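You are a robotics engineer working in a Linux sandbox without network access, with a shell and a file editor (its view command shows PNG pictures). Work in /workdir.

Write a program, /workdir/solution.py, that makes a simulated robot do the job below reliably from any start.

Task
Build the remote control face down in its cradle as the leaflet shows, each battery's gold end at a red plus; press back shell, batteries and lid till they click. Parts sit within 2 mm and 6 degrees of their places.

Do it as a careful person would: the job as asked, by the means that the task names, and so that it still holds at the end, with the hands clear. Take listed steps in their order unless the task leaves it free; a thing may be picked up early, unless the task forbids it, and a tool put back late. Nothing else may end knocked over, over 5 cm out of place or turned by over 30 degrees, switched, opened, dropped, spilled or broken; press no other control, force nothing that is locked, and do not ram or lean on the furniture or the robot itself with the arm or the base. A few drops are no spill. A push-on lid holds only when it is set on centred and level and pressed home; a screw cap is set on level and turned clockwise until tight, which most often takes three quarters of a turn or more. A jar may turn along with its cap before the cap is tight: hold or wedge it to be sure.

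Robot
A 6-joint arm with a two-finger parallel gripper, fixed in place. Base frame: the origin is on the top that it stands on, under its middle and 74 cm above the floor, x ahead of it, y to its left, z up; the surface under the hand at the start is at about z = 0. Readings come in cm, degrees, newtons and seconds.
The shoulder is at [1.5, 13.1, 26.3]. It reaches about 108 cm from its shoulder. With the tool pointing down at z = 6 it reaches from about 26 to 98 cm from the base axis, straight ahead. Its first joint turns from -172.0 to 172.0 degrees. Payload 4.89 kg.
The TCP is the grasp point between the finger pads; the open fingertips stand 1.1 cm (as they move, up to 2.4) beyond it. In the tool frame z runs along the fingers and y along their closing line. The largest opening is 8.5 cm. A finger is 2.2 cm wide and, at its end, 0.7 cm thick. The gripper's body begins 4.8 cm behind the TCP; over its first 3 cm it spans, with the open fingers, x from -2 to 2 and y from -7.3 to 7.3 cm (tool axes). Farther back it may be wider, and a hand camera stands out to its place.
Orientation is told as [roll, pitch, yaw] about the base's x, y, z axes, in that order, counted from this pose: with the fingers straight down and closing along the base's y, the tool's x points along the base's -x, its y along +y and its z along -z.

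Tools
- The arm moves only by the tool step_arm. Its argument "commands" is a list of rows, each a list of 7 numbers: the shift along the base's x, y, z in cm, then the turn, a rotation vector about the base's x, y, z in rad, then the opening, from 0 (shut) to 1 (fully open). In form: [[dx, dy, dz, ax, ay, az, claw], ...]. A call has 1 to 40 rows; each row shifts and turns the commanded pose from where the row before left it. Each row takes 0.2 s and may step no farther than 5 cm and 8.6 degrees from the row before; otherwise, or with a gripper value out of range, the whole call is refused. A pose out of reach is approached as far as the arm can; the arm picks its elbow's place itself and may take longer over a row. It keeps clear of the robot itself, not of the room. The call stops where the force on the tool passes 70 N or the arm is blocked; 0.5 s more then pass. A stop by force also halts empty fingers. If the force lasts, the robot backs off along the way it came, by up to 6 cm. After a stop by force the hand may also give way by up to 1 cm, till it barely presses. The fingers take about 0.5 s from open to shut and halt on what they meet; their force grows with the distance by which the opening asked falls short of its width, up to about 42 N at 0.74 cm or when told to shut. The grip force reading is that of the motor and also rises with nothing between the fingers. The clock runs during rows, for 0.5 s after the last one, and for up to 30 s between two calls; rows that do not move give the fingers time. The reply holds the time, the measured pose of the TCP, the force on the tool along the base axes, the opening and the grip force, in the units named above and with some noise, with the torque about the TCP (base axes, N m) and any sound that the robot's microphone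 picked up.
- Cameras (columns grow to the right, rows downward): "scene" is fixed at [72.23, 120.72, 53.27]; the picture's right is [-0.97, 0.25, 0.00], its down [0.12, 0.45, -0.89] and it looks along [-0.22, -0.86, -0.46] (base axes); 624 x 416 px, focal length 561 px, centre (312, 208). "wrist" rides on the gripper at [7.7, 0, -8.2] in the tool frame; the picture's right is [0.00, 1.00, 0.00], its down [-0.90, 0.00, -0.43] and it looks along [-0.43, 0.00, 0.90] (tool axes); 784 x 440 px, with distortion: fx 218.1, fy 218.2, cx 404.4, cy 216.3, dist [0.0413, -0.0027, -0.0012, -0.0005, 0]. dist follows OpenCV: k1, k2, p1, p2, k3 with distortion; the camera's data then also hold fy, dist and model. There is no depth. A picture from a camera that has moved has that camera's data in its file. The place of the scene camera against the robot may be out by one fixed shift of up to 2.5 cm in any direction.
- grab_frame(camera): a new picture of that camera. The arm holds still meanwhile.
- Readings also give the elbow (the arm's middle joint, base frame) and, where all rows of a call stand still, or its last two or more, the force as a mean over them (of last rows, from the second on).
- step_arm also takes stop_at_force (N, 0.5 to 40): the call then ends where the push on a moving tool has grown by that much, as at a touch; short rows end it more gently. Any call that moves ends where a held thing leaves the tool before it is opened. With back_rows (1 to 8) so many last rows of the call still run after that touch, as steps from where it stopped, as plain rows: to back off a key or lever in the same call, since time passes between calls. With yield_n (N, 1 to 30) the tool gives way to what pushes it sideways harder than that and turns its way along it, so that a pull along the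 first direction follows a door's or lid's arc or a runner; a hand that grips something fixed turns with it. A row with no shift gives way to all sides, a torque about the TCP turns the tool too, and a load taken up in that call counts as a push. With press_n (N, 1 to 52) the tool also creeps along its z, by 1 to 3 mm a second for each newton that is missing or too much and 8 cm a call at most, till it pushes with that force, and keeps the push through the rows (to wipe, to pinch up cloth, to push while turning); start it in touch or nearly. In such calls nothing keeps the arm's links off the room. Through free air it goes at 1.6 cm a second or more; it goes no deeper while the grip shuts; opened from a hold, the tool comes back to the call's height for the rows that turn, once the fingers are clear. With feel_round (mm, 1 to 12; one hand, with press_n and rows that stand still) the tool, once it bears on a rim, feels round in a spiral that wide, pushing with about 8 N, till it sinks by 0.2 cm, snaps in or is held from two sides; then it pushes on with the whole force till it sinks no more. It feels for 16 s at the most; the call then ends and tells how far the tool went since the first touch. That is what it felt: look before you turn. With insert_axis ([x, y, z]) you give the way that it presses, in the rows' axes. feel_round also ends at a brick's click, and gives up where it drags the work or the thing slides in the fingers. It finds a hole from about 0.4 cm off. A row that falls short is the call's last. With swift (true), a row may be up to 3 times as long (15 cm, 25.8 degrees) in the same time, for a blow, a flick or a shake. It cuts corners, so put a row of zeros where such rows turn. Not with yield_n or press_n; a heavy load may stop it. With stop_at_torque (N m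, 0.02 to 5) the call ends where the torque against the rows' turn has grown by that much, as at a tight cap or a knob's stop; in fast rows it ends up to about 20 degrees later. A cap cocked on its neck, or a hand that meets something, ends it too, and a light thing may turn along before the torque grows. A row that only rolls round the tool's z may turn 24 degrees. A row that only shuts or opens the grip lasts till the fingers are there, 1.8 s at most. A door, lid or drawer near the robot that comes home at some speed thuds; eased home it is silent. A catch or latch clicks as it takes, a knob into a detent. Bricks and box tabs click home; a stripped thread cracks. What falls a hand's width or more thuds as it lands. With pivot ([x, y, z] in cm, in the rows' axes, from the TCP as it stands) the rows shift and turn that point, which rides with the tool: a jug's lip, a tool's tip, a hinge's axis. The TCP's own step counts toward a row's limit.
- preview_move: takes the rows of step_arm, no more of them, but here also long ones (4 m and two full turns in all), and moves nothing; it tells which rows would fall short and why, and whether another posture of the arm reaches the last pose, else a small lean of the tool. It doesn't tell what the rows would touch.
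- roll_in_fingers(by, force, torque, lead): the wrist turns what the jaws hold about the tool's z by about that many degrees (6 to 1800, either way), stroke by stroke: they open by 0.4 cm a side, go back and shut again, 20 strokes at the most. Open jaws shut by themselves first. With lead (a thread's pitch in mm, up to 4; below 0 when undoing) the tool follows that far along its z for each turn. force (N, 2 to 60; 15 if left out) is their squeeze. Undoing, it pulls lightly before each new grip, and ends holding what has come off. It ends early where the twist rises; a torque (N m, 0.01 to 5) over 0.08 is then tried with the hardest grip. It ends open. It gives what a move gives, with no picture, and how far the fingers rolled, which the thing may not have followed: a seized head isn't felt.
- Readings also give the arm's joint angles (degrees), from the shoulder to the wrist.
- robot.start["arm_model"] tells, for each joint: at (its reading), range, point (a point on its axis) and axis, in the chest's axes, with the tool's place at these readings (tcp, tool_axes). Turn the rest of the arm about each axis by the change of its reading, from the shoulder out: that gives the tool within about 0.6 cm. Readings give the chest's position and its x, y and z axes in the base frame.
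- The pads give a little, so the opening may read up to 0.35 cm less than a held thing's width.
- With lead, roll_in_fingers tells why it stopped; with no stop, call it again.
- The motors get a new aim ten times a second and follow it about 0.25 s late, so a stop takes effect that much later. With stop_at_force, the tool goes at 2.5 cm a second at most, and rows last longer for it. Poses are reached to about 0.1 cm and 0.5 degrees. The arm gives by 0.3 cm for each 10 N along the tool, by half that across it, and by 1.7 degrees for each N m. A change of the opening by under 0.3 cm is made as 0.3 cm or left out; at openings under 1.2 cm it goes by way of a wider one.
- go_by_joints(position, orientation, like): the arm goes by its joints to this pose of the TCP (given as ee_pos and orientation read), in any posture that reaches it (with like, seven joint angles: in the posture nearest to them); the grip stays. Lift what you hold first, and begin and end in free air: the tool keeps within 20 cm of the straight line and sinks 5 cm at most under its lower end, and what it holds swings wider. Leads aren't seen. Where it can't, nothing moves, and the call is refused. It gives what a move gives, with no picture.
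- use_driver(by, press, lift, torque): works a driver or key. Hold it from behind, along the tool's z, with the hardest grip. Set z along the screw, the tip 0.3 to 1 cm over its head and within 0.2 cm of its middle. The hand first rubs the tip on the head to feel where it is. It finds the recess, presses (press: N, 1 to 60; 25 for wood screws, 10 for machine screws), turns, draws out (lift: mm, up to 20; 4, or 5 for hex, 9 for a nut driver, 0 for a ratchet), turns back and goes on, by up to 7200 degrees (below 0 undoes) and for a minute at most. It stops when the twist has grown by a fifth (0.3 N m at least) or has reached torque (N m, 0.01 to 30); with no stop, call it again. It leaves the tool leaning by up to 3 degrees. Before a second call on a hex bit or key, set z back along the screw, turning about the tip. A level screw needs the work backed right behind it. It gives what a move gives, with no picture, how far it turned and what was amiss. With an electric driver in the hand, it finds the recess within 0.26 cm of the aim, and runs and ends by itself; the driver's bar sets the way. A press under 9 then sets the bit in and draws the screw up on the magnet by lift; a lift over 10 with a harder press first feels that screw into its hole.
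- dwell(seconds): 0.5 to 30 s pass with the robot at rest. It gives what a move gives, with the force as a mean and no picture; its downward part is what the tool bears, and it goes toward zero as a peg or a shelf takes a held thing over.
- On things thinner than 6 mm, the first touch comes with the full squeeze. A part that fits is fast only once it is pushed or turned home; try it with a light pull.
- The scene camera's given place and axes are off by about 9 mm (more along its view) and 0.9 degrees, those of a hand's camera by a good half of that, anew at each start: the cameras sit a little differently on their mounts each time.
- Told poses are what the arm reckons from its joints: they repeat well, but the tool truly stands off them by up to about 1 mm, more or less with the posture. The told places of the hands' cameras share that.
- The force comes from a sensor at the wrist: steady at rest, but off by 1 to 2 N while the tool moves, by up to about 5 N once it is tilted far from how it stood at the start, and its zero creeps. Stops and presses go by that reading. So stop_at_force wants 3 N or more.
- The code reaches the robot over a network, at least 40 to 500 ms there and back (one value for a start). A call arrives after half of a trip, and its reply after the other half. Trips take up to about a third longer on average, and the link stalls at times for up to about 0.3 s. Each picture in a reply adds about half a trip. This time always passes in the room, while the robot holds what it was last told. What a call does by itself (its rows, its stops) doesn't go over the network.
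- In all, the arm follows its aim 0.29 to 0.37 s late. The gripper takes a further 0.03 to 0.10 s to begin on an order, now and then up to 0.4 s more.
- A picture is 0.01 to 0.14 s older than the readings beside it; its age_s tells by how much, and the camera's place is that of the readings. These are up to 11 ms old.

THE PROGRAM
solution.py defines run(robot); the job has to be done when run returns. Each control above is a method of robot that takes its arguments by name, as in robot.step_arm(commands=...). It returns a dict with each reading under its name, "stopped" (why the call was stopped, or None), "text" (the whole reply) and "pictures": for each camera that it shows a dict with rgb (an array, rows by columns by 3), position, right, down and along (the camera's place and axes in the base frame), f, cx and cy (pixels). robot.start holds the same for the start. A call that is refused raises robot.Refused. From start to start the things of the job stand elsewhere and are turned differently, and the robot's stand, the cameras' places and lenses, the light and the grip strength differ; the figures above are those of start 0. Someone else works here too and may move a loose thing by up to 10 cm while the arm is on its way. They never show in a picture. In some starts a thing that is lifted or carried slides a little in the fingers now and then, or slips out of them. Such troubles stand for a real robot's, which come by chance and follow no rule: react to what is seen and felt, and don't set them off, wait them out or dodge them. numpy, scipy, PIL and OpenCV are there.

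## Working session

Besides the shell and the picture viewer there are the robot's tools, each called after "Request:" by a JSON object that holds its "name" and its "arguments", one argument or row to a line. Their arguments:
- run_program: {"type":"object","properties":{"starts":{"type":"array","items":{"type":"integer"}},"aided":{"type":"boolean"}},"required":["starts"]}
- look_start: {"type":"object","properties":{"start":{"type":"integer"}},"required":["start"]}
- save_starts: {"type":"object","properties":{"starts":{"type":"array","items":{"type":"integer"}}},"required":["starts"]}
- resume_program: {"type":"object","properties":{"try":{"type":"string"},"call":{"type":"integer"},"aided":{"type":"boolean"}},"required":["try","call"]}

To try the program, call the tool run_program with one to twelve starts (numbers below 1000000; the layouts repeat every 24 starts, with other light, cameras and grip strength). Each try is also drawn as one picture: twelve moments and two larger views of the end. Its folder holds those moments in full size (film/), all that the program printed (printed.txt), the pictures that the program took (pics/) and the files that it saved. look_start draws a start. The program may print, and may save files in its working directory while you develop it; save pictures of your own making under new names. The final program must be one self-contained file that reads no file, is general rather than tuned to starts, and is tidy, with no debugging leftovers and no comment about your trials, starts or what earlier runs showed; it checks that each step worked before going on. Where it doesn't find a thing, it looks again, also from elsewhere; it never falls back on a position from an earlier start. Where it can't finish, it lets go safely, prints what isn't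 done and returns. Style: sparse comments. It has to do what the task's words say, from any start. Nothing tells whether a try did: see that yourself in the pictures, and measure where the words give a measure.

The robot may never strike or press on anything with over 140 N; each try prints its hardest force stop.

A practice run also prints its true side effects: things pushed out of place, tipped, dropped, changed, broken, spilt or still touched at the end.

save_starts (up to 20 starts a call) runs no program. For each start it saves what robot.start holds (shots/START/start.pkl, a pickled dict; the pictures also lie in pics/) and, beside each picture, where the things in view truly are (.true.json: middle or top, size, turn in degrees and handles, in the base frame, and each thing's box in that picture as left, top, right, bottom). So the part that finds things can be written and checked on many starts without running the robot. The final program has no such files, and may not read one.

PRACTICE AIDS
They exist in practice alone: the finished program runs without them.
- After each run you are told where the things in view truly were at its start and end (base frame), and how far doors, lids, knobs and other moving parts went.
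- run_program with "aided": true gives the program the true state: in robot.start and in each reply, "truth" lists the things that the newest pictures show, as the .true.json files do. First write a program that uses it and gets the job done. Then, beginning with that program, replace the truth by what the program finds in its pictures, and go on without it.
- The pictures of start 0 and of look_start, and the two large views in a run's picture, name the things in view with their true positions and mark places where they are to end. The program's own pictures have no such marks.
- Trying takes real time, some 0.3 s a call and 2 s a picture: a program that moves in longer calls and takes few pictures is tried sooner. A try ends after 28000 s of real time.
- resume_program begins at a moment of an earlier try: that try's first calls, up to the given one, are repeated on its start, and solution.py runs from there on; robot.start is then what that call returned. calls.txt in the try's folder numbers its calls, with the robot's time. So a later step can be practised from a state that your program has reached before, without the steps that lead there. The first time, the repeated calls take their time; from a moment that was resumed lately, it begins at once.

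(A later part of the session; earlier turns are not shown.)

```bash
cd /workdir/src; cat g_find.py h_station.py i_survey.py
```

```text
from f_world import *  # dev


# ---------------------------------------------------------------- finding shapes in pictures

# Log brightness, red - blue and green - magenta against the table top, then the spreads of brightness and of hue.
PAINTS = {
    'table': (0, 0, 0, 0.45, 0.06), 'wood': (0.15, 0.93, 0.05, 0.45, 0.1), 'slate': (-0.35, 0.15, 0.01, 0.4, 0.05),
    'white': (0.55, 0.31, 0, 0.35, 0.05), 'grey': (0.3, 0.2, 0, 0.3, 0.05), 'black': (-1.2, 0.28, 0, 0.5, 0.12),
    'navy': (-0.5, -0.29, 0.03, 0.4, 0.1), 'orange': (-0.1, 1.65, -0.05, 0.4, 0.2), 'green': (-0.55, 0, 0.66, 0.4, 0.14),
    'ruby': (-1.3, 0.95, -0.38, 0.5, 0.22), 'pink': (0.1, 0.85, -0.36, 0.3, 0.1), 'gold': (-0.3, 1.6, 0.4, 0.6, 0.22),
    'yellow': (0.35, 1.8, 0.55, 0.3, 0.22), 'red': (-0.1, 1.1, -0.38, 0.5, 0.25), 'steel': (0.2, 0.3, 0, 0.6, 0.07)}
GROUNDS = ('table', 'wood', 'slate', 'white', 'black')
OPPONENT = np.float32([[1 / 3, 1 / 3, 1 / 3], [1, 0, -1], [-0.5, 1, -0.5]])


def tints(image):
    return cv2.transform(np.log(np.maximum(image, 0) + 6), OPPONENT)


def table_tint(view):
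    """The blue of the table top as this camera shows it."""
    t = tints(blur(view.rgb.astype(np.float32), 1.5))[:240:3, ::3].reshape(-1, 3)
    t = t[t[:, 0] > np.median(t[:, 0]) - 0.7]
    blue = np.percentile(t[:, 1], 6)
    for _ in range(4):
        tint = np.median(t[np.abs(t[:, 1] - blue) < 0.09], 0)
        blue = tint[1]
    return tint


def misfit(tint, paint):
    *mean, bright, hue = PAINTS[paint]
    d = (tint - np.float32(mean)) / np.float32([bright, hue, 0.7 * hue])
    return 3 * np.log1p(total(d * d) / 5) + np.float32(np.log(bright * hue * hue))


def edges(tint):
    """Edge directions as doubled-angle vectors, near unit length where the edge is clear."""
    tint = blur(tint * np.float32([1, 0.6, 0.6]), 0.8)
    gx, gy = (cv2.Sobel(tint, -1, *d, scale=0.125) for d in ((1, 0), (0, 1)))
    xx, yy = total(gx * gx), total(gy * gy)
    return np.dstack([xx - yy, 2 * total(gx * gy)]) / (xx + yy + 0.03 ** 2)[..., None]


class Plan:
    """A view redrawn from straight above, on a level grid round a point."""

    def __init__(self, view, spot, half, scale, known=()):
        self.spot, self.scale, self.n = spot, scale, int(half * scale)
        offset = view.lens[:3, 3] - spot
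        self.back = inv(pose(view.lens[:3, 3], np.diag([1.0, -1, -1])))
        self.f, self.centre = scale * offset[2], self.n + scale * offset[:2] * (1, -1)
        self.drift = -scale * offset[:2] * (1, -1) / offset[2]
        steps = np.arange(-self.n, self.n + 1) / scale
        self.points = spot + np.dstack([*np.meshgrid(steps, -steps), np.zeros((len(steps),) * 2)])
        detail = view.eye.f[0] / np.linalg.norm(offset) / scale
        image, self.valid = view.sample(*view.project(self.points), max(0.6, 0.45 * detail))
        self.tone, _ = render([(s, self.back @ T) for s, T in known], self.f, self.centre, self.valid.shape)
        self.known = np.array(['table'] + [p for s, _ in known for p in s.paints])
        self.valid &= view.clear_of_hand(self.points) & ~self.expects('print')
        self.tint = tints(image) - view.eye.table
        self.edges = edges(self.tint) * cv2.erode(self.valid.astype(np.uint8), np.ones((5, 5)))[..., None]
        self.grounds = {p: misfit(self.tint, p) for p in GROUNDS}
        if known:
            for p in set(self.known[np.unique(self.tone)]) - {'white', 'black', 'print'} | set(GROUNDS[:3]):
                self.grounds[p] = misfit(self.tint, p) + (3 if p in GROUNDS else 30) * ~self.expects(p)

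    def expects(self, paint):
        return cv2.dilate((self.known == paint)[self.tone].astype(np.uint8), np.ones((5, 5))) > 0

    def odds(self, paint):
        """From -1 to 1, how much more a pixel looks like the paint than like a background."""
        rival = np.min([m for p, m in self.grounds.items() if p != paint], 0)
        odds = np.tanh(0.4 * (rival - misfit(self.tint, paint))) * self.valid
        if paint == 'ruby':
            odds = np.maximum(odds, 0.7 * self.odds('white'))  # it glares
        return np.where(self.expects(paint), np.minimum(odds, 0), odds).astype(np.float32)

    def seek(self, shape):
        self.shape, self.paints = shape, sorted(set(shape.paints) - {'steel'})
        odds = [self.odds(p) for p in self.paints]
        self.cues = [*odds, np.maximum(odds[self.paints.index(shape.lead)], 0), *cv2.split(self.edges)]
        self.index = np.array([-1] + [self.paints.index(p) if p != 'steel' else -1 for p in shape.paints])
        return self

    def match(self, T, reach):
        """The shape's score for shifts from T of up to reach pixels."""
        shape, P = self.shape, self.back @ T
        q = apply(P, shape.corners)
        q = self.f * q[:, :2] / q[:, 2:] + self.centre
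        low = np.floor(q.min(0)).astype(int) - 5
        w, h = np.ceil(q.max(0)).astype(int) + 6 - low
        tone, near = render([(shape, P)], self.f, self.centre - low, (w, h))
        inside = tone > 0
        look = np.float32([(0, 0, 0)] + [PAINTS[p][:3] for p in shape.paints])
        look[shape.tones + 1, 0] += 0.35 * (shape.normal @ T[2, :3] - 1)
        tint = look[tone]
        tint[inside, 0] -= np.minimum(0.6 * (1 / near[inside] - 1 / near.max()), 0.3)
        outline = edges(tint)
        masks = [(self.index[tone] == i).astype(np.float32) for i in range(len(self.paints))]
        shares = [m.sum() ** 0.5 for m in masks]
        grown = cv2.dilate(inside.astype(np.float32), None)
        hull = cv2.fillConvexPoly(0 * grown, cv2.convexHull(cv2.findNonZero(grown)), 1)
        ring, holes = cv2.dilate(hull, np.ones((7, 7))) - hull, hull - grown
        stencil = [m / max(s * sum(shares), 1) for m, s in zip(masks, shares)] \
            + [-0.7 * ring / ring.sum() - 0.5 * holes / (holes.sum() + 0.03 * hull.sum())] \
            + list(cv2.split(outline / (outline ** 2).sum()))
        score = 0
        for cue, weights in zip(self.cues, stencil):
            window = cv2.warpAffine(cue, np.float32([[1, 0, reach - low[0]], [0, 1, reach - low[1]]]),
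                                    (w + 2 * reach, h + 2 * reach), flags=cv2.INTER_NEAREST)
            score = score + cv2.matchTemplate(window, weights, cv2.TM_CCORR)
        return score / 2


def spots(shape, views, height, size, scale, half, known=()):
    """Places where the views show a blot of the shape's leading paint, best first."""
    found = []
    for view in views:
        plan = Plan(view, np.r_[(view.lens[:3, 3] + 0.3 * half * view.lens[:3, 2])[:2], height], half, scale, known)
        odds = np.maximum(plan.odds(shape.lead), 0)
        blot = blur(odds, size * scale) - blur(odds + 0.3 * ~plan.valid.astype(bool), 2.2 * size * scale).astype(np.float32)
        peaks = (blot >= cv2.dilate(blot, np.ones((2 * int(1.5 * size * scale) + 1,) * 2))) & (blot > 0.02)
        found += zip(blot[peaks], plan.points[peaks])
    kept = []
    for _, p in sorted(found, key=lambda f: -f[0]):
        if all(np.linalg.norm(p - q) > 2 * size + 1 for q in kept):
            kept.append(p)
    return kept


def search(shape, turns, spot, views, reach, scale, rises=(0,), known=()):
    """For each orientation, the best pose near spot and its score; best first."""
    half = reach + np.linalg.norm(shape.high - shape.middle) + 2
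    plans = [Plan(view, spot, half, scale, known).seek(shape) for view in views]
    n, found = int(reach * scale), []
    shifts = np.round([[p.drift * dz for p in plans] for dz in rises]).astype(int)
    extra = int(np.abs(shifts).max())
    for R in turns:
        T = pose(spot - R @ shape.middle, R)
        maps = [p.match(T, n + extra) for p in plans]
        scores = np.array([sum(m[y:y + 2 * n + 1, x:x + 2 * n + 1] for m, (x, y) in zip(maps, row + extra))
                           for row in shifts]) / len(plans)
        k, i, j = np.unravel_index(scores.argmax(), scores.shape)
        found.append((scores.max(), pose(((j - n) / scale, (n - i) / scale, rises[k])) @ T))
    return sorted(found, key=lambda f: -f[0])


def spins(step, middle=0.0, span=360):
    return [turn('z', middle + a) for a in np.arange(-span / 2, span / 2, step) + step / 2]


def leaflet_feet(views, middle, yaw):
    """Poses of the leaflets near a place, told by the straight white edge that each stands on."""
    scale = 2
    plans = [Plan(view, np.r_[middle[:2], 0], 90, scale) for view in views]
    seen = [p.valid * (np.hypot(*(p.points - v.lens[:3, 3]).T[:2]).T < 1.3 * v.lens[2, 3]) for p, v in zip(plans, views)]
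    blue = sum(s * np.clip(p.tint[..., 1] / 0.12 - 1, -1, 1) for p, s in zip(plans, seen)) / np.maximum(sum(seen), 1)
    white = sum(s * p.odds('white') for p, s in zip(plans, seen)) / np.maximum(sum(seen), 1)
    steps = np.arange(-26 * scale, 26 * scale + 1) / scale
    grid = np.stack(np.meshgrid(steps, -steps), -1)
    angles, scores = yaw + np.arange(-30, 31, 2), []
    for angle in angles:
        x, y = (grid @ turn('z', angle)[:2, :2]).transpose(2, 0, 1)
        sheet, before = (np.abs(x) < 21) & (y > 0) & (y < 1.6), (np.abs(x) < 21) & (y < 0) & (y > -1.6)
        beside = (np.abs(np.abs(x) - 23) < 2) & (y > 0) & (y < 1.6)
        scores.append(cv2.filter2D(white, -1, 0.4 * (sheet / sheet.sum() - before / before.sum()))
                      - cv2.filter2D(blue, -1, 0.2 * beside / beside.sum()))
    scores, points, found = np.array(scores), plans[0].points, []
    scores[:, (points - middle) @ turn('z', yaw)[:, 1] < 6] = 0
    while scores.max() > 0.45 and len(found) < 4:
        k, i, j = np.unravel_index(scores.argmax(), scores.shape)
        found.append(flat(*points[i, j], angles[k]))
        scores[:, np.linalg.norm(points - points[i, j], axis=2) < 38] = 0
    return found
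from g_find import *  # dev


# ---------------------------------------------------------------- the station

class Station(Mover):
    """Finds the fixed things, and sets the camera right against them."""

    def __init__(self, robot):
        super().__init__(robot)
        self.cradle, self.trays, self.survey = None, [], []

    @property
    def fixtures(self):
        return [(CRADLE, self.cradle), *zip(TRAYS, self.trays)]

    def find_trays(self):
        self.move(raised(self.aim, 42 - self.aim[2, 3]))
        views, seen = [], []
        for bearing in (20, -25, 0, 55, -60):
            self.travel(downward(*turn('z', bearing) @ (52, 0, 42), bearing - 90, 8))
            views.append(self.look())
            if self.eye.table is None:
                self.eye.table = table_tint(views[0])
            for spot in spots(TRAYS[1], views[-1:], 0.8, 6, 1.5, 60)[:4]:
                seen.append(search(TRAYS[1], spins(3, 0, 180), spot, views[-1:], 5, 2.5)[0])
            pairs = [(a + b, A, B) for a, A in seen for b, B in seen
                     if min(a, b) > 0.45 and 26 < gap(A, B)[0] < 46 and np.hypot(*B[:2, 3]) < 95
                     and np.hypot(*A[:2, 3]) < np.hypot(*B[:2, 3])]
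            if len(views) < 2 or not pairs:
                continue
            pair = max(pairs, key=lambda p: p[0])[1:]
            for A, B in (pair, pair[::-1]):
                x, y, _ = A[:3, 3] - B[:3, 3]
                yaw = np.degrees(np.arctan2(y, x))
                self.cradle = flat(*(A[:2, 3] + B[:2, 3]) / 2, 0, yaw)
                self.trays = [flat(*T[:2, 3], 0, yaw + wrap(2 * (yaw_of(T) - yaw)) / 2) for T in (A, B)]
                self.leaflets = leaflet_feet(views, self.cradle[:3, 3], yaw)
                if any((np.abs((inv(self.cradle) @ L)[:2, 3] - (0, 18)) < (24, 11)).all() for L in self.leaflets):
                    return views
        raise Trouble('the parts boards and the leaflet are not to be seen')

    def find_station(self):
        overviews = self.find_trays()
        middle, yaw = apply(self.cradle, (0, 0, 1.2)), yaw_of(self.cradle)
        self.home = apply(self.cradle, (0, -10, 32))
        views = [self.look_at(middle, yaw + 90, 3, 0, 24)]
        score, self.cradle = search(CRADLE, spins(2, yaw, 30), middle, views, 4, 5)[0]
        if score < 0.15:
            raise Trouble('the cradle is not to be seen')
        self.trays = [search(s, spins(1, yaw_of(T), 10), apply(T, s.middle), views, 2, 4)[0][1]
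                      for s, T in zip(TRAYS, self.trays)]
        middle, yaw = apply(self.cradle, (0, 0, 1.2)), yaw_of(self.cradle)
        views += [self.look_at(middle, yaw + spin, back, 0, height)
                  for spin, back, height in ((0, 1, 16), (0, 10, 12), (180, 10, 12), (180, 1, 16))]
        self.cradle, *self.trays = calibrate(self.eye, self.fixtures, views, zooms=(0.2, 0.4, 0.8))
        self.close_views = views
        self.survey = [views[0]] + [self.look_at(apply(self.cradle, (x, y, 0)), yaw + 90, 3, 0, 26)
                                    for x, y in ((-26, 8), (-26, -16), (0, -18), (0, 10), (24, 8), (24, -16))]
        self.leaflets = leaflet_feet(overviews + self.survey, middle, yaw)
from h_station import *  # dev


# ---------------------------------------------------------------- finding the parts

class Part:
    """A loose part. girth: size of its blot of colour; height: of its middle, mostly; tips: how it may lie tilted."""

    def __init__(self, name, shape, girth, height, twofold=False, tips=(), pedestal=None):
        self.name, self.shape, self.girth, self.height, self.twofold = name, shape, girth, height, twofold
        self.tips, self.pedestal = [turn('xy', t) for t in tips], pedestal
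        self.radius = np.linalg.norm(shape.high - shape.middle)
        self.pose, self.score, self.seated = None, 0.0, False

    @property
    def middle(self):
        return apply(self.pose, self.shape.middle)

    def turns(self, rests=()):
        step = np.clip(28 / self.radius, 3, 15)
        return spins(step, 0, 180 if self.twofold else 360) + [S @ R for R in rests for S in spins(step)]


def all_parts():
    rolls = [(0, a) for a in (90, 180, 30, 60, 120, 150)]
    pitches = [(a, 0) for a in (90, 30, 60, 135)]
    tilts = [(x, y) for x, y in ((12, 0), (-12, 0), (0, 15), (0, -15), (0, 30), (0, -30))]
    return {p.name: p for p in (
        Part('filter', FILTER, 2.5, 0.8, True),
        Part('circuit board', BOARD, 2.0, 2.0, pedestal=(0, -5.14, 3.0)),
        Part('battery lid', LID, 1.3, 1.7, pedestal=(0, 5.0, 5.74)),
        Part('front shell', FRONT, 2.5, 1.2, tips=tilts),
        Part('back shell', BACK, 2.5, 0.8),
        Part('display', DISPLAY, 1.3, 1.7, pedestal=(1, -5.16, -2.05)),
        Part('display frame', FRAME, 1.7, 1.7, True, pedestal=(1, -5.16, 5.44)),
        Part('key mat', MAT, 1.8, 0.7, tips=tilts),
        Part('rocker', ROCKER, 0.8, 0.7, True, rolls + [(20, 0)]),
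        Part('power key', POWER, 0.6, 0.7, True, rolls + pitches + [(30, 30), (30, -30)]),
        Part('infrared window', WINDOW, 0.6, 0.8, True, pitches + [(180, 0), (0, 25)]),
        *(Part(f'{n} battery', BATTERY, 0.45, 0.9, tips=[(a, 0) for a in (-35, -18, 18, 35)]) for n in ('first', 'second')))}


def best_views(views, point, radius, count):
    """The views that show a place most clearly."""
    points = point + np.c_[np.vstack([disc(radius, n=6), (0, 0)]), np.zeros(7)]

    def merit(view):
        u, v = view.project(points)
        h, w = view.rgb.shape[:2]
        shown = np.mean((u > 3) & (u < w - 4) & (v > 3) & (v < h - 4) & view.clear_of_hand(points))
        offset = view.lens[:3, 3] - point
        return shown ** 3 * offset[2] / (offset @ offset)

    ranked = sorted(views, key=merit, reverse=True)[:count]
    return [v for v in ranked if merit(v) > 0.4 * merit(ranked[0])]


def sight(part, views, cradle, trays, known):
    """Scores and rough poses for a part from views far off, best first."""
    places = [(p, 0) for p in spots(part.shape, views, part.height, part.girth, 4, 32, known)
              if (np.abs(apply(inv(cradle), p)[:2] - (-3, -8)) < (50, 34)).all()][:6]
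    if part.pedestal:
        places.append((apply(trays[part.pedestal[0]], (*part.pedestal[1:], part.height)), 0.15))
    found = []
    for spot, bonus in places:
        shown = best_views(views, spot, part.radius, 3)
        if shown:
            turns = part.turns(part.tips[:1] if part.radius < 2.5 else ())
            score, T = search(part.shape, turns, spot, shown, 1.2 + 0.7 * part.radius,
                              np.clip(30 / part.radius, 4, 8), (-0.4, 0, 0.5, 1), known)[0]
            found.append((score + bonus, T))
    return sorted(found, key=lambda f: -f[0])


def likeness(shape, T, views, known):
    """How well the views bear a pose out: about 0 for nothing there, 0.4 to 0.9 for the real thing."""
    middle, half = apply(T, shape.middle), np.linalg.norm(shape.high - shape.middle) + 1.5
    return np.mean([Plan(v, middle, half, 12, known).seek(shape).match(T, 0)[0, 0] for v in views])


def unexplained(shape, poses, views, others):
    """For each of some rival poses, how much of the pictures it leaves unexplained."""
    points = np.vstack([apply(T, shape.corners) for T in poses])
    rests = np.zeros(len(poses))
    for view in views:
        patch = Patch(view, points, 2 if np.ptp(points, axis=0).max() < 8 else 1, 6)
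        for i, T in enumerate(poses):
            rest = patch.image - blur(patch.colours(patch.draw([(shape, T), *others])[0]), patch.sigma)
            rests[i] += np.log1p(total(rest * rest)[patch.inner] / 60).mean()
    return rests / len(views)


def around(bodies, spot, radius):
    return [(s, T) for s, T in bodies
            if np.linalg.norm(apply(T, s.middle) - spot) < radius + np.linalg.norm(s.high - s.middle)]


def spun(shape, T, degrees):
    """The pose turned about the shape's own middle."""
    return T @ pose(shape.middle) @ flat(0, 0, 0, degrees) @ pose(-shape.middle)


def pin_down(part, spot, views, known, reach=1.5):
    """Score and exact pose of a part that lies near a spot, from close views."""
    shape, small = part.shape, part.radius < 3.1
    found = [T for _, T in search(shape, part.turns(part.tips), spot, views, reach, np.clip(36 / part.radius, 4, 12),
                                  np.arange(-0.9, 1.3, 0.3), known)]
    level = next(T for T in found if tilt_of(T) < 1)
    rough = [level, spun(shape, level, 90)] if small else [level]
    for T in found:
        if len(rough) < (6 if small else 3) and all(gap(spun(shape, T, a), Q)[1] > (28 if small else 10) for Q in rough
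                                                    for a in ((0, 180) if part.twofold else (0,))):
            rough.append(T)
    others = around(known, apply(level, shape.middle), part.radius + 2)
    zooms = (0.3, 0.6, 1) if part.radius > 5 else (0.6, 1.2, 2)
    poses = [refine(shape, T, views, others, zooms) for T in rough]
    scores = np.array([likeness(shape, T, views, known) for T in poses])
    rests = unexplained(shape, poses, views, others)
    best = np.argmax(scores - rests / rests.min())
    part.rivals = list(zip(scores, rests, poses))  # dev
    return scores[best], poses[best]


def outward(T, views, others):
    """The window's tabs sit nearer to its outer face: its pose with that face the right way round, and how clearly."""
    poses = [refine(WINDOW, spun(WINDOW, T, a), views, others, (2, 3)) for a in (0, 180)]
    rests = unexplained(WINDOW, poses, views, others)
    return poses[rests.argmin()], rests.max() / rests.min() - 1
```

```bash
cd /workdir/src; cat j_grips.py k_hands.py l_job.py dev_log.py; cat ../dev/ck.py
```

```text
from i_survey import *  # dev


# ---------------------------------------------------------------- ways to take a part

@cache
def finger_points(shut, wide):
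    """Points on what the fingers sweep between two openings, in the tool's axes."""
    tip = tip_of(shut)
    x, y = np.meshgrid(np.linspace(-0.98, 0.98, 11), np.linspace(shut / 2 + 0.1, wide / 2 + 0.58, 9))
    points = [np.c_[x.ravel(), y.ravel(), np.full(x.size, tip)]]
    for back in (0.15, 0.4, 0.8, 1.3, 2, 2.9, 3.8, 5, 6.2):
        half, outer = np.interp(back, (0, 3.8, 6.2), (1.1, 1.1, 1.9)), np.interp(back, (0, 3.8, 6.2), (0.68, 1.3, 3.1))
        x, y = np.meshgrid(np.linspace(-half, half, 7), np.linspace(shut / 2, wide / 2 + outer, 4))
        points.append(np.c_[x.ravel(), y.ravel(), np.full(x.size, tip - back)])
    points = np.vstack(points)
    return np.vstack([points, points * (1, -1, 1)])


class Grip:
    """The tool's pose in a part's axes. It closes along the part's y turned by yaw, its tips depth beyond the point."""

    def __init__(self, point, yaw, width, depth, lean=0.0, shift=0.0, cost=0.0):
        self.point, self.width, self.cost = np.array(point, float), width, cost
        self.pose = downward(*point, yaw, lean) @ pose((shift, 0, depth - tip_of(width)))


def both(yaw):
    return yaw, yaw + 180


def shell_grips(width, z, depth):
    return [Grip((0, y, z), yaw, width, depth - less, lean, cost=abs(y) / 3 + abs(lean) / 15 + 3 * less)
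            for y in (0, -1.2, 1.2, -2.4, 2.4, -3.4, 3.4) for yaw in both(90) for less in (0, 0.2)
            for lean in (0, -8, 8, -16, 16, 25, 35)]


def key_grips(length, inward):
    return [Grip((0.5 * inward, 0, FLANGE), yaw, length, 0.33) for yaw in both(0)]


# The grips by which each part can be built in. The rounded tips hold only from 0.25 below an edge.
FITTING_GRIPS = {
    FRONT: shell_grips(5.46, 0.5, 0.25),
    FRAME: [Grip((0, 0, 0.4), yaw, 4.0, 0.34) for yaw in both(0)],
    DISPLAY: [Grip((0, 0, 0.13), yaw, 3.48, 0.32) for yaw in both(0)],
    ROCKER: key_grips(3.7, 1),
    POWER: key_grips(1.7, -1),
    MAT: key_grips(5.6, 0),
    WINDOW: [Grip((0, 0, 1.15), yaw, 0.78, 0.55) for yaw in both(0)],
    BOARD: [Grip((0, -0.39, 1.06), yaw, 1.18, 0.62, cost=cost) for yaw, cost in ((90, 0), (0, 1), (180, 1), (270, 2))],
    BACK: shell_grips(5.48, 1.0, 0.4),
    BATTERY: [Grip((0, y, 0), yaw, 1.02, 0.29, cost=abs(y)) for y in (0, -0.6, 0.6, -1.2, 1.2) for yaw in both(90)],
    LID: [Grip((0, y, 0.15), yaw, 3.08, 0.33, cost=abs(y)) for y in (0, -0.6, 0.6) for yaw in both(90)]}

# Pairs of faces by which a part can be moved or turned over: their middle, the yaw of a grip, the width, a cost.
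FACES = {
    FRONT: [((0, y, 0.6), 90, 5.46, abs(y) / 3) for y in range(-6, 7, 2)],
    FRAME: [((0, 0, 0.35), 0, 4.0, 0), ((0, 0, 0.35), 90, 4.36, 0)],
    DISPLAY: [((0, 0, 0.1), 0, 3.48, 0), ((0, 0, 0.1), 90, 3.87, 0)],
    ROCKER: [((x, 0, 0.52), 0, 3.7, abs(x)) for x in (0, -0.45, 0.45)] + [((0, 0, 0.52), 90, 1.44, 0)]
    + [((x, 0, 0.15), 0, PITCH[1] + 1.2, 1 + abs(x)) for x in (0, -0.4, 0.4)],
    POWER: [((0, 0, 0.52), 0, 1.7, 0), ((0, 0, 0.52), 90, 1.44, 0), ((0, 0, 0.15), 0, 1.2, 1), ((0, 0, 0.15), 90, 1.28, 1)],
    MAT: [((0, 0, 0.52), 0, 5.6, 0), ((0, -1.9, 0.52), 90, 4.97, 0), ((1.75, -0.92, 0.52), 0, 3.76, 0.5),
          ((0.78, 0, 0.52), 90, 3.41, 0.5), ((0, 1.9, 0.52), 90, 1.84, 1), ((-1.7, -1.91, 0.52), 0, 1.78, 1)],
    WINDOW: [((0, 0, z), 0, 0.78, 0) for z in (0.6, 0.9)] + [((0, 0.05, 0.28), 90, 2.88, 0.5), ((0, 0, 0.95), 90, 2.19, 0.5)],
    BOARD: [((0, -0.39, 0.7), yaw, 1.18, 0) for yaw in (0, 90)] + [((0, 0, 0.1), 90, 4.59, 0.5)],
    BACK: [((0, y, 1.0), 90, 5.48, abs(y) / 3) for y in range(-6, 7, 2)],
    BATTERY: [((0, y, 0), 90, 1.02, abs(y) / 2) for y in (0, -0.8, 0.8, -1.5, 1.5)] + [((0, 0.05, 0), 0, 4.385, 1.5)],
    LID: [((0, 0, 0.1), 90, 3.08, 0), ((0, 0, 0.1), 0, 5.42, 0.5)]}


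def shifting_grips(shape):
    return [Grip(point, side, width, depth, lean, shift, cost + 0.1 / depth + abs(shift))
            for point, yaw, width, cost in FACES[shape] for side in both(yaw) for lean in range(-180, 180, 10)
            for depth in (0.6, 0.4, 0.28) for shift in (0, -0.4, 0.4, -0.8, 0.8)]
from j_grips import *  # dev


# ---------------------------------------------------------------- picking and placing

class Handler(Station):
    """Finds, takes and sets down parts."""

    def __init__(self, robot):
        super().__init__(robot)
        self.parts, self.held, self.hold = all_parts(), None, None

    def scene(self, *without):
        parts = [p for p in self.parts.values() if p.pose is not None and p not in without and p is not self.held]
        return self.fixtures + [(LEAFLET, T) for T in self.leaflets] + [(p.shape, p.pose) for p in parts]

    def near(self, part, T=None):
        return around(self.scene(part), apply(part.pose if T is None else T, part.shape.middle), part.radius + 2)

    def take_stock(self):
        """Rough places of all parts. The shells look alike and may lie on each other, so both orders are tried."""
        def spot(part):
            part.pose = None
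            found = sight(part, self.survey, self.cradle, self.trays, self.scene())
            part.score, part.pose = found[0] if found and found[0][0] > 0.1 else (0.0, None)
            return part.score

        front, back = self.parts['front shell'], self.parts['back shell']
        for part in self.parts.values():
            spot(part)
            if part is back:
                first = [(p.score, p.pose) for p in (front, back)]
                front.pose = None
                if spot(back) + spot(front) < first[0][0] + first[1][0]:
                    (front.score, front.pose), (back.score, back.pose) = first

    def inspect(self, part, spot, reach=1.5):
        """Looks closely for the part round a spot; tells whether it is there."""
        height = 15 if part.radius > 5 else 12.5
        views = [self.look_at(spot, yaw_of(self.cradle) + 90, back, side, height)
                 for back, side in ((2.5, -5.5), (9, 0), (2.5, 5.5))]
        hidden = [self.parts['back shell']] if part.shape is FRONT else []
        score, T = pin_down(part, spot, views, self.scene(part, *hidden), reach)
        log('inspect', part.name, score, T)  # dev
        if score > 0.3:
            part.pose = upright(part.shape, T)
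        return score > 0.3

    def locate(self, part):
        if part.pose is not None and self.inspect(part, part.middle, 8 if part.radius > 7 else 1.5):
            return
        raise Trouble(f'the {part.name} is not to be found')

    def choose(self, part, seats):
        """The best grip, and its seat, that takes the part as it lies and can bring it there."""
        relief, best = Relief(self.scene(part), part.middle), (np.inf, None)
        for grip in FITTING_GRIPS[part.shape]:
            for spin in (0, 180) if part.twofold else (0,):
                T = spun(part.shape, part.pose, spin) @ grip.pose
                if grip.cost >= best[0] or T[2, 2] > -0.4:
                    continue
                wide, cost = self.approach(T, grip.width, relief)
                cost += grip.cost + min(self.awkward(seat @ grip.pose, wide) for seat in seats)
                if cost < best[0]:
                    best = cost, (grip, spin, wide)
        return best[1]

    def parking(self, part):
        """A free spot on the table, well within reach."""
        bodies = self.scene(part)
        corners = [(inv(T), s) for s, T in bodies if s is not LEAFLET]

        def merit(p):
            free = min(np.linalg.norm(q - np.clip(q, s.low, s.high)) for q, s in ((apply(B, p), s) for B, s in corners))
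            return min(free - part.radius, 8) - 0.2 * abs(np.linalg.norm((p - self.shoulder)[:2]) - 56)

        return max(apply(self.cradle, [(x, y, 0) for x in range(-28, 30, 3) for y in range(-28, -12, 3)]), key=merit)

    def choose_shift(self, part):
        """A grip for a part that lies badly, and the tool's pose for setting it down as upright as can be."""
        spot = self.parking(part)
        here, there = Relief(self.scene(part), part.middle), Relief(self.scene(part), spot, 24, 5)
        outward = np.degrees(np.arctan2(spot[1], spot[0]))
        best = np.inf, None
        for grip in sorted(shifting_grips(part.shape), key=lambda g: g.cost):
            T = part.pose @ grip.pose
            if T[2, 2] > -0.5 or grip.cost > best[0]:
                continue
            wide, cost = self.approach(T, grip.width, here)
            cost += grip.cost + 3 * (1 + T[2, 2])
            if cost > best[0]:
                continue
            hold = inv(grip.pose)
            for lean in range(-40, 70, 5):
                tilt = tilt_of(downward(0, 0, 0, 0, lean) @ hold)
                price = cost + tilt / 15 + 4 * (tilt > 30) + 8 * (tilt > 97) + abs(lean) / 60
                for yaw in outward + np.array([90, -90, 0, 180]) if price < best[0] else ():
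                    P = downward(0, 0, 0, yaw, lean)
                    P[:3, 3] = spot - apply(P @ hold, part.shape.middle)
                    P = raised(P, 0.05 - apply(P @ hold, part.shape.a)[:, 2].min())
                    drop = max(0.1 - there.clearance(apply(P, finger_points(grip.width, grip.width + 0.7))), 0)
                    P = raised(P, drop)
                    full = price + 2 * drop + self.awkward(P, wide)
                    if full < best[0]:
                        best = full, (grip, wide, P)
        log('shift', best[0], best[1] and (part.pose @ best[1][0].pose, best[1][2], best[1][2] @ inv(best[1][0].pose)))  # dev
        return best[1]

    def shift(self, part):
        plan = self.choose_shift(part)
        if not plan:
            raise Trouble(f'there is no way to grip the {part.name}')
        grip, wide, goal = plan
        self.take(part, grip, 0, wide)
        self.travel(raised(goal, HIGH))
        self.move(raised(goal, 0.8), pace=1.5)
        self.creep(goal, 4)
        self.let_go(0.7)

    def awkward(self, T, width):
        room = min(self.room(P, width) for P in (T, backed(T, 4), raised(T, 4)))
        return np.inf if room < 0.5 else 1 / room + abs(self.posture(T)[1]) / 300

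    def approach(self, T, width, relief):
        """The opening with which to come to a grip, and a cost that tells how tight it is."""
        for cost, (spare, margin) in enumerate(((1.0, 0.3), (0.7, 0.2), (0.5, 0.1))):
            if relief.clearance(apply(T, finger_points(width, width + spare)), margin) > 0.1:
                return width + spare, cost + self.awkward(T, width + spare)
        return width, np.inf

    def settle(self, goal, within=0.025, tries=12):
        """Goes to a pose as exactly as it can: each axis sticks by up to 0.1, anew after each excursion."""
        self.move(goal, pace=1.0, rest=2)
        for k in range(tries):
            off = goal[:3, 3] - self.tool[:3, 3]
            wrong = np.abs(off) > np.array([1, 1, 2]) * within * (1 + k / tries)
            if not wrong.any():
                break
            target = pose(np.where(wrong, goal[:3, 3], self.aim[:3, 3]), goal[:3, :3])
            away = wrong * (np.abs(off) < 0.07) * np.r_[np.sign(off[:2]), 1] * (0.13 + 0.025 * (k % 4))
            self.follow([pose(away) @ target] * 2 * int(away.any()) + [target])
        log('settle', goal[:3, 3] - self.tool[:3, 3], gap(goal, self.tool)[1], k)  # dev

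    def creep(self, goal, force, pace=0.15):
        """Goes on by the way that is left to a pose, till the force grows; tells whether it got there."""
        way = goal[:3, 3] - self.tool[:3, 3]
        n = int(np.linalg.norm(way) / pace) + 1
        return self.follow([pose(way * k / n) @ self.aim for k in range(1, n + 1)], stop_at_force=force)

    def level_with(self, goal):
        for k in range(5):
            off = goal[2, 3] - self.tool[2, 3]
            if abs(off) < 0.03:
                break
            target = raised(self.aim, off)
            self.follow([raised(target, 0.14 + 0.03 * k)] * 2 + [target])

    def take(self, part, grip, spin, wide):
        """Grips the part and lifts it."""
        part.pose = spun(part.shape, part.pose, spin)
        over = backed(part.pose @ grip.pose, 3.2)
        self.opening = wide
        self.travel(raised(over, 1.5))
        views = []
        for x, y in ((0, 4), (0, -4), (-3, 0), (0, 0)):
            T = raised(over @ pose((x, y, 0)), 0.8 * bool(x or y))
            if self.room(T) > 0.5 and self.lowest(T) > 2:
                self.move(T)
                views.append(self.look())
        P = fit(part, part.pose, views, self.near(part))
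        score = likeness(part.shape, P, views, self.scene(part))
        log('take', part.name, score, P, *gap(P, part.pose))  # dev
        if score < 0.25:
            raise Trouble(f'the {part.name} has moved')
        part.pose = P
        goal = part.pose @ grip.pose
        self.settle(backed(goal, 1.0), 0.05, 3)
        self.creep(goal, 6, 0.25)
        if not self.reply['stopped']:
            self.level_with(goal)
        log('at grip', (inv(goal) @ self.tool)[:3, 3], self.reply['stopped'])  # dev
        self.grip(grip.width - 0.25)
        log('gripped', self.width, grip.width, self.reply['grip_force'], self.reply['ft_force'])  # dev
        self.hold = inv(self.tool) @ part.pose
        self.hold[1, 3] -= apply(self.hold, grip.point)[1]
        self.held = part
        self.load = np.c_[apply(self.hold, part.shape.corners), np.zeros(8)]
        self.move(raised(self.aim, 1.0), pace=0.5, rest=0)
        self.move(raised(self.aim, max(HIGH + 0.2 - self.lowest(self.aim), 1)), pace=2)
        self.check_hold(self.look())

    def check_hold(self, view, others=()):
        """Measures how the part sits in the fingers."""
        part = self.held
        expected = view.tool @ self.hold
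        loose = np.abs(self.hold[:3, :3].T) @ (0.15, 0.1, 0.03), np.abs(self.hold[:3, :3].T) @ (0.02, 0.05, 0.05)
        P = refine(part.shape, expected, [view], others, (1, 2) if part.radius < 5 else (0.5, 1), np.r_[loose])
        score = likeness(part.shape, P, [view], [])
        log('hold', score, twist_of(inv(view.tool) @ P @ inv(self.hold))[3:] * 57.3, (inv(view.tool) @ P - self.hold)[:3, 3])  # dev
        self.hold = inv(view.tool) @ P
        snap(view, [(part.shape, P)])  # dev

    def let_go(self, spare=0.5):
        part = self.held
        part.pose = self.tool @ self.hold
        self.grip(self.width + spare)
        self.held, self.load = None, np.zeros((0, 4))
        self.move(backed(self.aim, 0.8), pace=0.4, rest=0)
        self.move(backed(self.aim, 2.7), pace=2)


def fit(part, T, views, others):
    """The part's exact pose from one that is nearly right; what lies nearly level is taken to lie level."""
    zooms = (1, 2) if part.radius < 5 else (0.6, 1.2)
    T = upright(part.shape, refine(part.shape, T, views, others, zooms))
    if tilt_of(T) < (1.2 if part.radius > 5 else 5.5):
        level = pose(apply(T, part.shape.middle)) @ flat(0, 0, 0, yaw_of(T)) @ pose(-part.shape.middle)
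        T = refine(part.shape, level, views, others, zooms[1:], (1, 1, 1, 1e-4, 1e-4, 1))
    return T


def upright(shape, T):
    """A battery's pose with its own z as far up as it goes."""
    if shape is not BATTERY:
        return T
    x = unit(np.cross(T[:3, 1], UP))
    return pose(T[:3, 3], np.c_[x, T[:3, 1], np.cross(x, T[:3, 1])])
from k_hands import *  # dev


# ---------------------------------------------------------------- the job

# Part, what it goes into, its seat there, the height there at which it first meets anything, and the least of the tips.
STEPS = (
    ('front shell', 'cradle', flat(0, 0, 1.6), 2.17, 0),
    ('display frame', 'front shell', flat(0, 5.0, 0.2), 0.94, 0.3),
    ('display', 'front shell', flat(0, 5.0, 0.32), 0.6, 0.63),
    ('rocker', 'front shell', flat(-PITCH[0], 0.963, -0.28), 0.46, 0.64),
    ('power key', 'front shell', flat(PITCH[0], 1.941, -0.28), 0.46, 0.64),
    ('key mat', 'front shell', flat(0, -0.014, -0.28), 0.46, 0.64),
    ('infrared window', 'front shell', flat(0, 7.715, 0.2), 0.94, 0.63),
    ('circuit board', 'front shell', flat(0, 1.79, 0.65), 1.25, 0),
    ('back shell', 'front shell', flat(0, 0, 0.69), 1.35, 0),
    ('first battery', 'back shell', flat(-0.71, BAY, 0.87, 180), 2.1, 1.64),
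    ('second battery', 'back shell', flat(0.71, BAY, 0.87), 2.1, 1.64),
    ('battery lid', 'back shell', flat(0, BAY, 1.42), 1.6, 1.63))


LEVEL = (1, 1, 1e-3, 1e-4, 1e-4, 1)


class Builder(Handler):
    def base(self, name):
        return (CRADLE, self.cradle) if name == 'cradle' else (self.parts[name].shape, self.parts[name].pose)

    def sighted(self, name, view):
        """The pose of what is built into, as this view has it."""
        shape, T = self.base(name)
        others = [(s, P) for s, P in around(self.scene(), T[:3, 3], 6) if s is not shape]
        if self.held:
            others.append((self.held.shape, view.tool @ self.hold))
        P = refine(shape, T, [view], others, (0.6, 1.2), (0.1, 0.1, 1e-3, 1e-4, 1e-4, 0.01))
        log('sighted', twist_of(inv(T) @ P)[[0, 1, 2, 5]] * (1, 1, 1, 57.3))  # dev
        return P

    def put(self, part, into, seat, rim, floor):
        def tool_for(base, z):
            return base @ raised(seat, z - seat[2, 3]) @ inv(self.hold)

        base = self.base(into)[1]
        self.travel(tool_for(base, rim + 3.5))
        self.move(tool_for(base, rim + 1.8), pace=1.5)
        view = self.look()
        self.check_hold(view, around(self.scene(), base[:3, 3], 6))
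        base = self.sighted(into, view)
        tips = apply(seat @ inv(self.hold), (0, 0, tip_of(self.width)))[2]
        end = seat[2, 3] + max(floor - tips, -0.05)
        self.settle(tool_for(base, max(rim, end) + 0.2))
        self.creep(raised(self.tool, tool_for(base, end)[2, 3] - self.tool[2, 3]), 7)
        snap(self.look(), [(part.shape, self.tool @ self.hold), (self.base(into)[0], base)])  # dev
        log('put', bool(self.reply['stopped']), inv(base @ seat) @ self.tool @ self.hold, end - seat[2, 3], self.reply['ft_force'])  # dev
        self.let_go()
        part.pose = self.base(into)[1] @ seat

    def verify(self, part, into, seat):
        shape, base = self.base(into)
        views, over = [], self.aim
        self.opening = FULL
        for y in (3, -3):
            self.move(over @ pose((0, y, 0)))
            views.append(self.look())
        P = refine(part.shape, base @ seat, views, self.near(part), (1, 2) if part.radius < 5 else (0.6, 1.2))
        log('verify', part.name, likeness(part.shape, P, views, []), inv(base @ seat) @ P)  # dev
        snap(views[0], [(part.shape, P)])  # dev
        if part.radius > 7:
            part.pose = P

    def press(self, T, force):
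        """Presses with the shut fingertips on the point of a pose; gives the height at which they end."""
        self.opening = 0
        tips = backed(T, tip_of(0))
        self.travel(raised(tips, 3))
        self.move(raised(tips, 0.6), pace=1.5)
        self.creep(raised(tips, -0.6), force, 0.1)
        log('press', bool(self.reply['stopped']), self.tool[2, 3] - tips[2, 3], self.reply['ft_force'], self.clicked, self.reply['text'][-200:] if self.clicked else '')  # dev
        height = self.tool[2, 3] - tip_of(0)
        self.move(raised(tips, 3), pace=1.5)
        return height

    def gauge(self):
        """Sets the camera right against the seated front shell, whose height is felt."""
        front = self.parts['front shell']
        yaw = yaw_of(front.pose)
        felt = self.press(front.pose @ downward(0, -5.5, 0.2, 90), 3)
        self.opening = FULL
        views = [self.look_at(front.middle, yaw + spin, back, side, 12.5) for spin, back, side in
                 ((0, 9, 0), (0, 3, 4), (0, 3, -4), (90, 8, 0), (180, 3, 4), (180, 3, -4), (180, 9, 0))]
        old = self.eye.fix.copy()  # dev
        front.pose, = calibrate(self.eye, [(FRONT, front.pose)], views, self.fixtures, (0.6, 1.2))
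        rise = felt - 0.2 - front.pose[2, 3]
        self.eye.fix = inv(MOUNT) @ pose((0, 0, -rise)) @ MOUNT @ self.eye.fix
        front.pose = refine(FRONT, raised(front.pose, rise), views, self.fixtures, (1.2,), LEVEL)
        log('gauge', rise, twist_of(inv(old) @ self.eye.fix) * (1, 1, 1, 57.3, 57.3, 57.3), front.pose)  # dev
        self.cradle, *self.trays = [refine(s, flat(*T[:2, 3], 0, yaw_of(T)), self.close_views, (), (0.4, 0.8), LEVEL)
                                    for s, T in self.fixtures]
        log('cradle', inv(self.cradle) @ front.pose, self.cradle, *self.trays)  # dev

    def step(self, name, into, seat, rim, floor):
        checkpoint(self, name)  # dev
        part = self.parts[name]
        self.opening = FULL
        self.locate(part)
        while not (plan := self.choose(part, [self.base(into)[1] @ seat])):
            self.shift(part)
            self.opening = FULL
            self.locate(part)
        self.take(part, *plan)
        self.put(part, into, seat, rim, floor)
        self.verify(part, into, seat)
        if part.shape is FRONT:
            self.gauge()
        if part.shape in (BACK, BATTERY, LID):
            self.press(part.pose @ downward(0, 0, part.shape.high[2], 90), 35)
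            self.verify(part, into, seat)
        part.seated = True

    def build(self):
        self.find_station()
        self.take_stock()
        for step in STEPS:
            self.step(*step)


def run(robot):
    Builder(robot).build()
import numpy as np, cv2, os
COUNT=[0]
def log(*a):
    from a_base import yaw_of,tilt_of
    def f(x):
        if isinstance(x,np.ndarray) and x.shape==(4,4): return '(%.2f %.2f %.2f y%.1f t%.1f)'%(*x[:3,3],yaw_of(x),tilt_of(x))
        if isinstance(x,(np.ndarray,list,tuple)): return '['+' '.join(f(v) for v in x)+']'
        if isinstance(x,(float,np.floating)): return '%.2f'%x
        return str(x)
    with open('log.txt','a') as o: o.write(' '.join(f(x) for x in a).replace('-0.00','0.00').replace(' 0.',' .').replace('-0.','-.').replace('[0.','[.').replace('(0.','(.')+'\n')
def snap(view,bodies,tag=''):
    from d_fit import Patch,apply
    pts=apply(bodies[0][1],bodies[0][0].corners); r=np.linalg.norm(np.ptp(pts,axis=0))
    z=float(np.clip(16/r,1.2,4)); pt=Patch(view,pts,z,50); t,_=pt.draw(bodies)
    im,_=view.sample(*view.eye.pixels(pt.x,pt.y)); im=np.clip(im[:,:,::-1],0,255).astype(np.uint8)
    e=np.zeros(t.shape,bool); e[:-1,:-1]=(t[1:,:-1]!=t[:-1,:-1])|(t[:-1,1:]!=t[:-1,:-1])
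    o=im.copy(); o[e]=(.5*o[e]+.5*np.array([255,0,255])).astype(np.uint8)
    COUNT[0]+=1; cv2.imwrite('snap%03d.jpg'%COUNT[0],np.hstack([im,o]),[1,92]); log('  snap',COUNT[0])
HOOK=[]
def checkpoint(b,tag):
    for h in HOOK: h(b,str(tag).replace(' ','_'))
"""Checkpoints: wraps the robot, counts calls, pickles the builder before each step."""
import os; os.environ['OMP_NUM_THREADS']='1'; os.environ['OPENBLAS_NUM_THREADS']='1'
import sys; sys.path[:0]=['/workdir/src','/workdir/dev']
import pickle,glob
import l_job, c_parts
from l_job import *
from dev_log import log,snap
SH={k:v for k,v in vars(c_parts).items() if isinstance(v,Shape)}; SH.update(T0=TRAYS[0],T1=TRAYS[1]); ID={id(v):k for k,v in SH.items()}
class Counted:
    def __init__(s,r,n=0): s.r=r; s.n=n; s.start=r.start; s.Refused=r.Refused; s.truth={}
    def __getattr__(s,k):
        f=getattr(s.r,k)
        def g(**a):
            s.n+=1; out=f(**a)
            if k=='grab_frame' and 'truth' in out: s.truth=out['truth']
            return out
        return g
class P(pickle.Pickler):
    def persistent_id(s,o):
        if isinstance(o,Counted): return 'robot'
        return ID.get(id(o)) if isinstance(o,Shape) else None
def save(b,tag):
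    P(open(f'ck_{tag}.pkl','wb')).dump((b.robot.n,b)); log('== checkpoint',tag,'call',b.robot.n)
def restore(robot,run,tag):
    r=Counted(robot)
    class U(pickle.Unpickler):
        def persistent_load(s,k): return r if k=='robot' else SH[k]
    r.n,b=U(open(f'/workdir/runs/{run}/ck_{tag}.pkl','rb')).load(); return b
import dev_log; dev_log.HOOK[:]=[save]
def fresh(robot): return Builder(Counted(robot))
```

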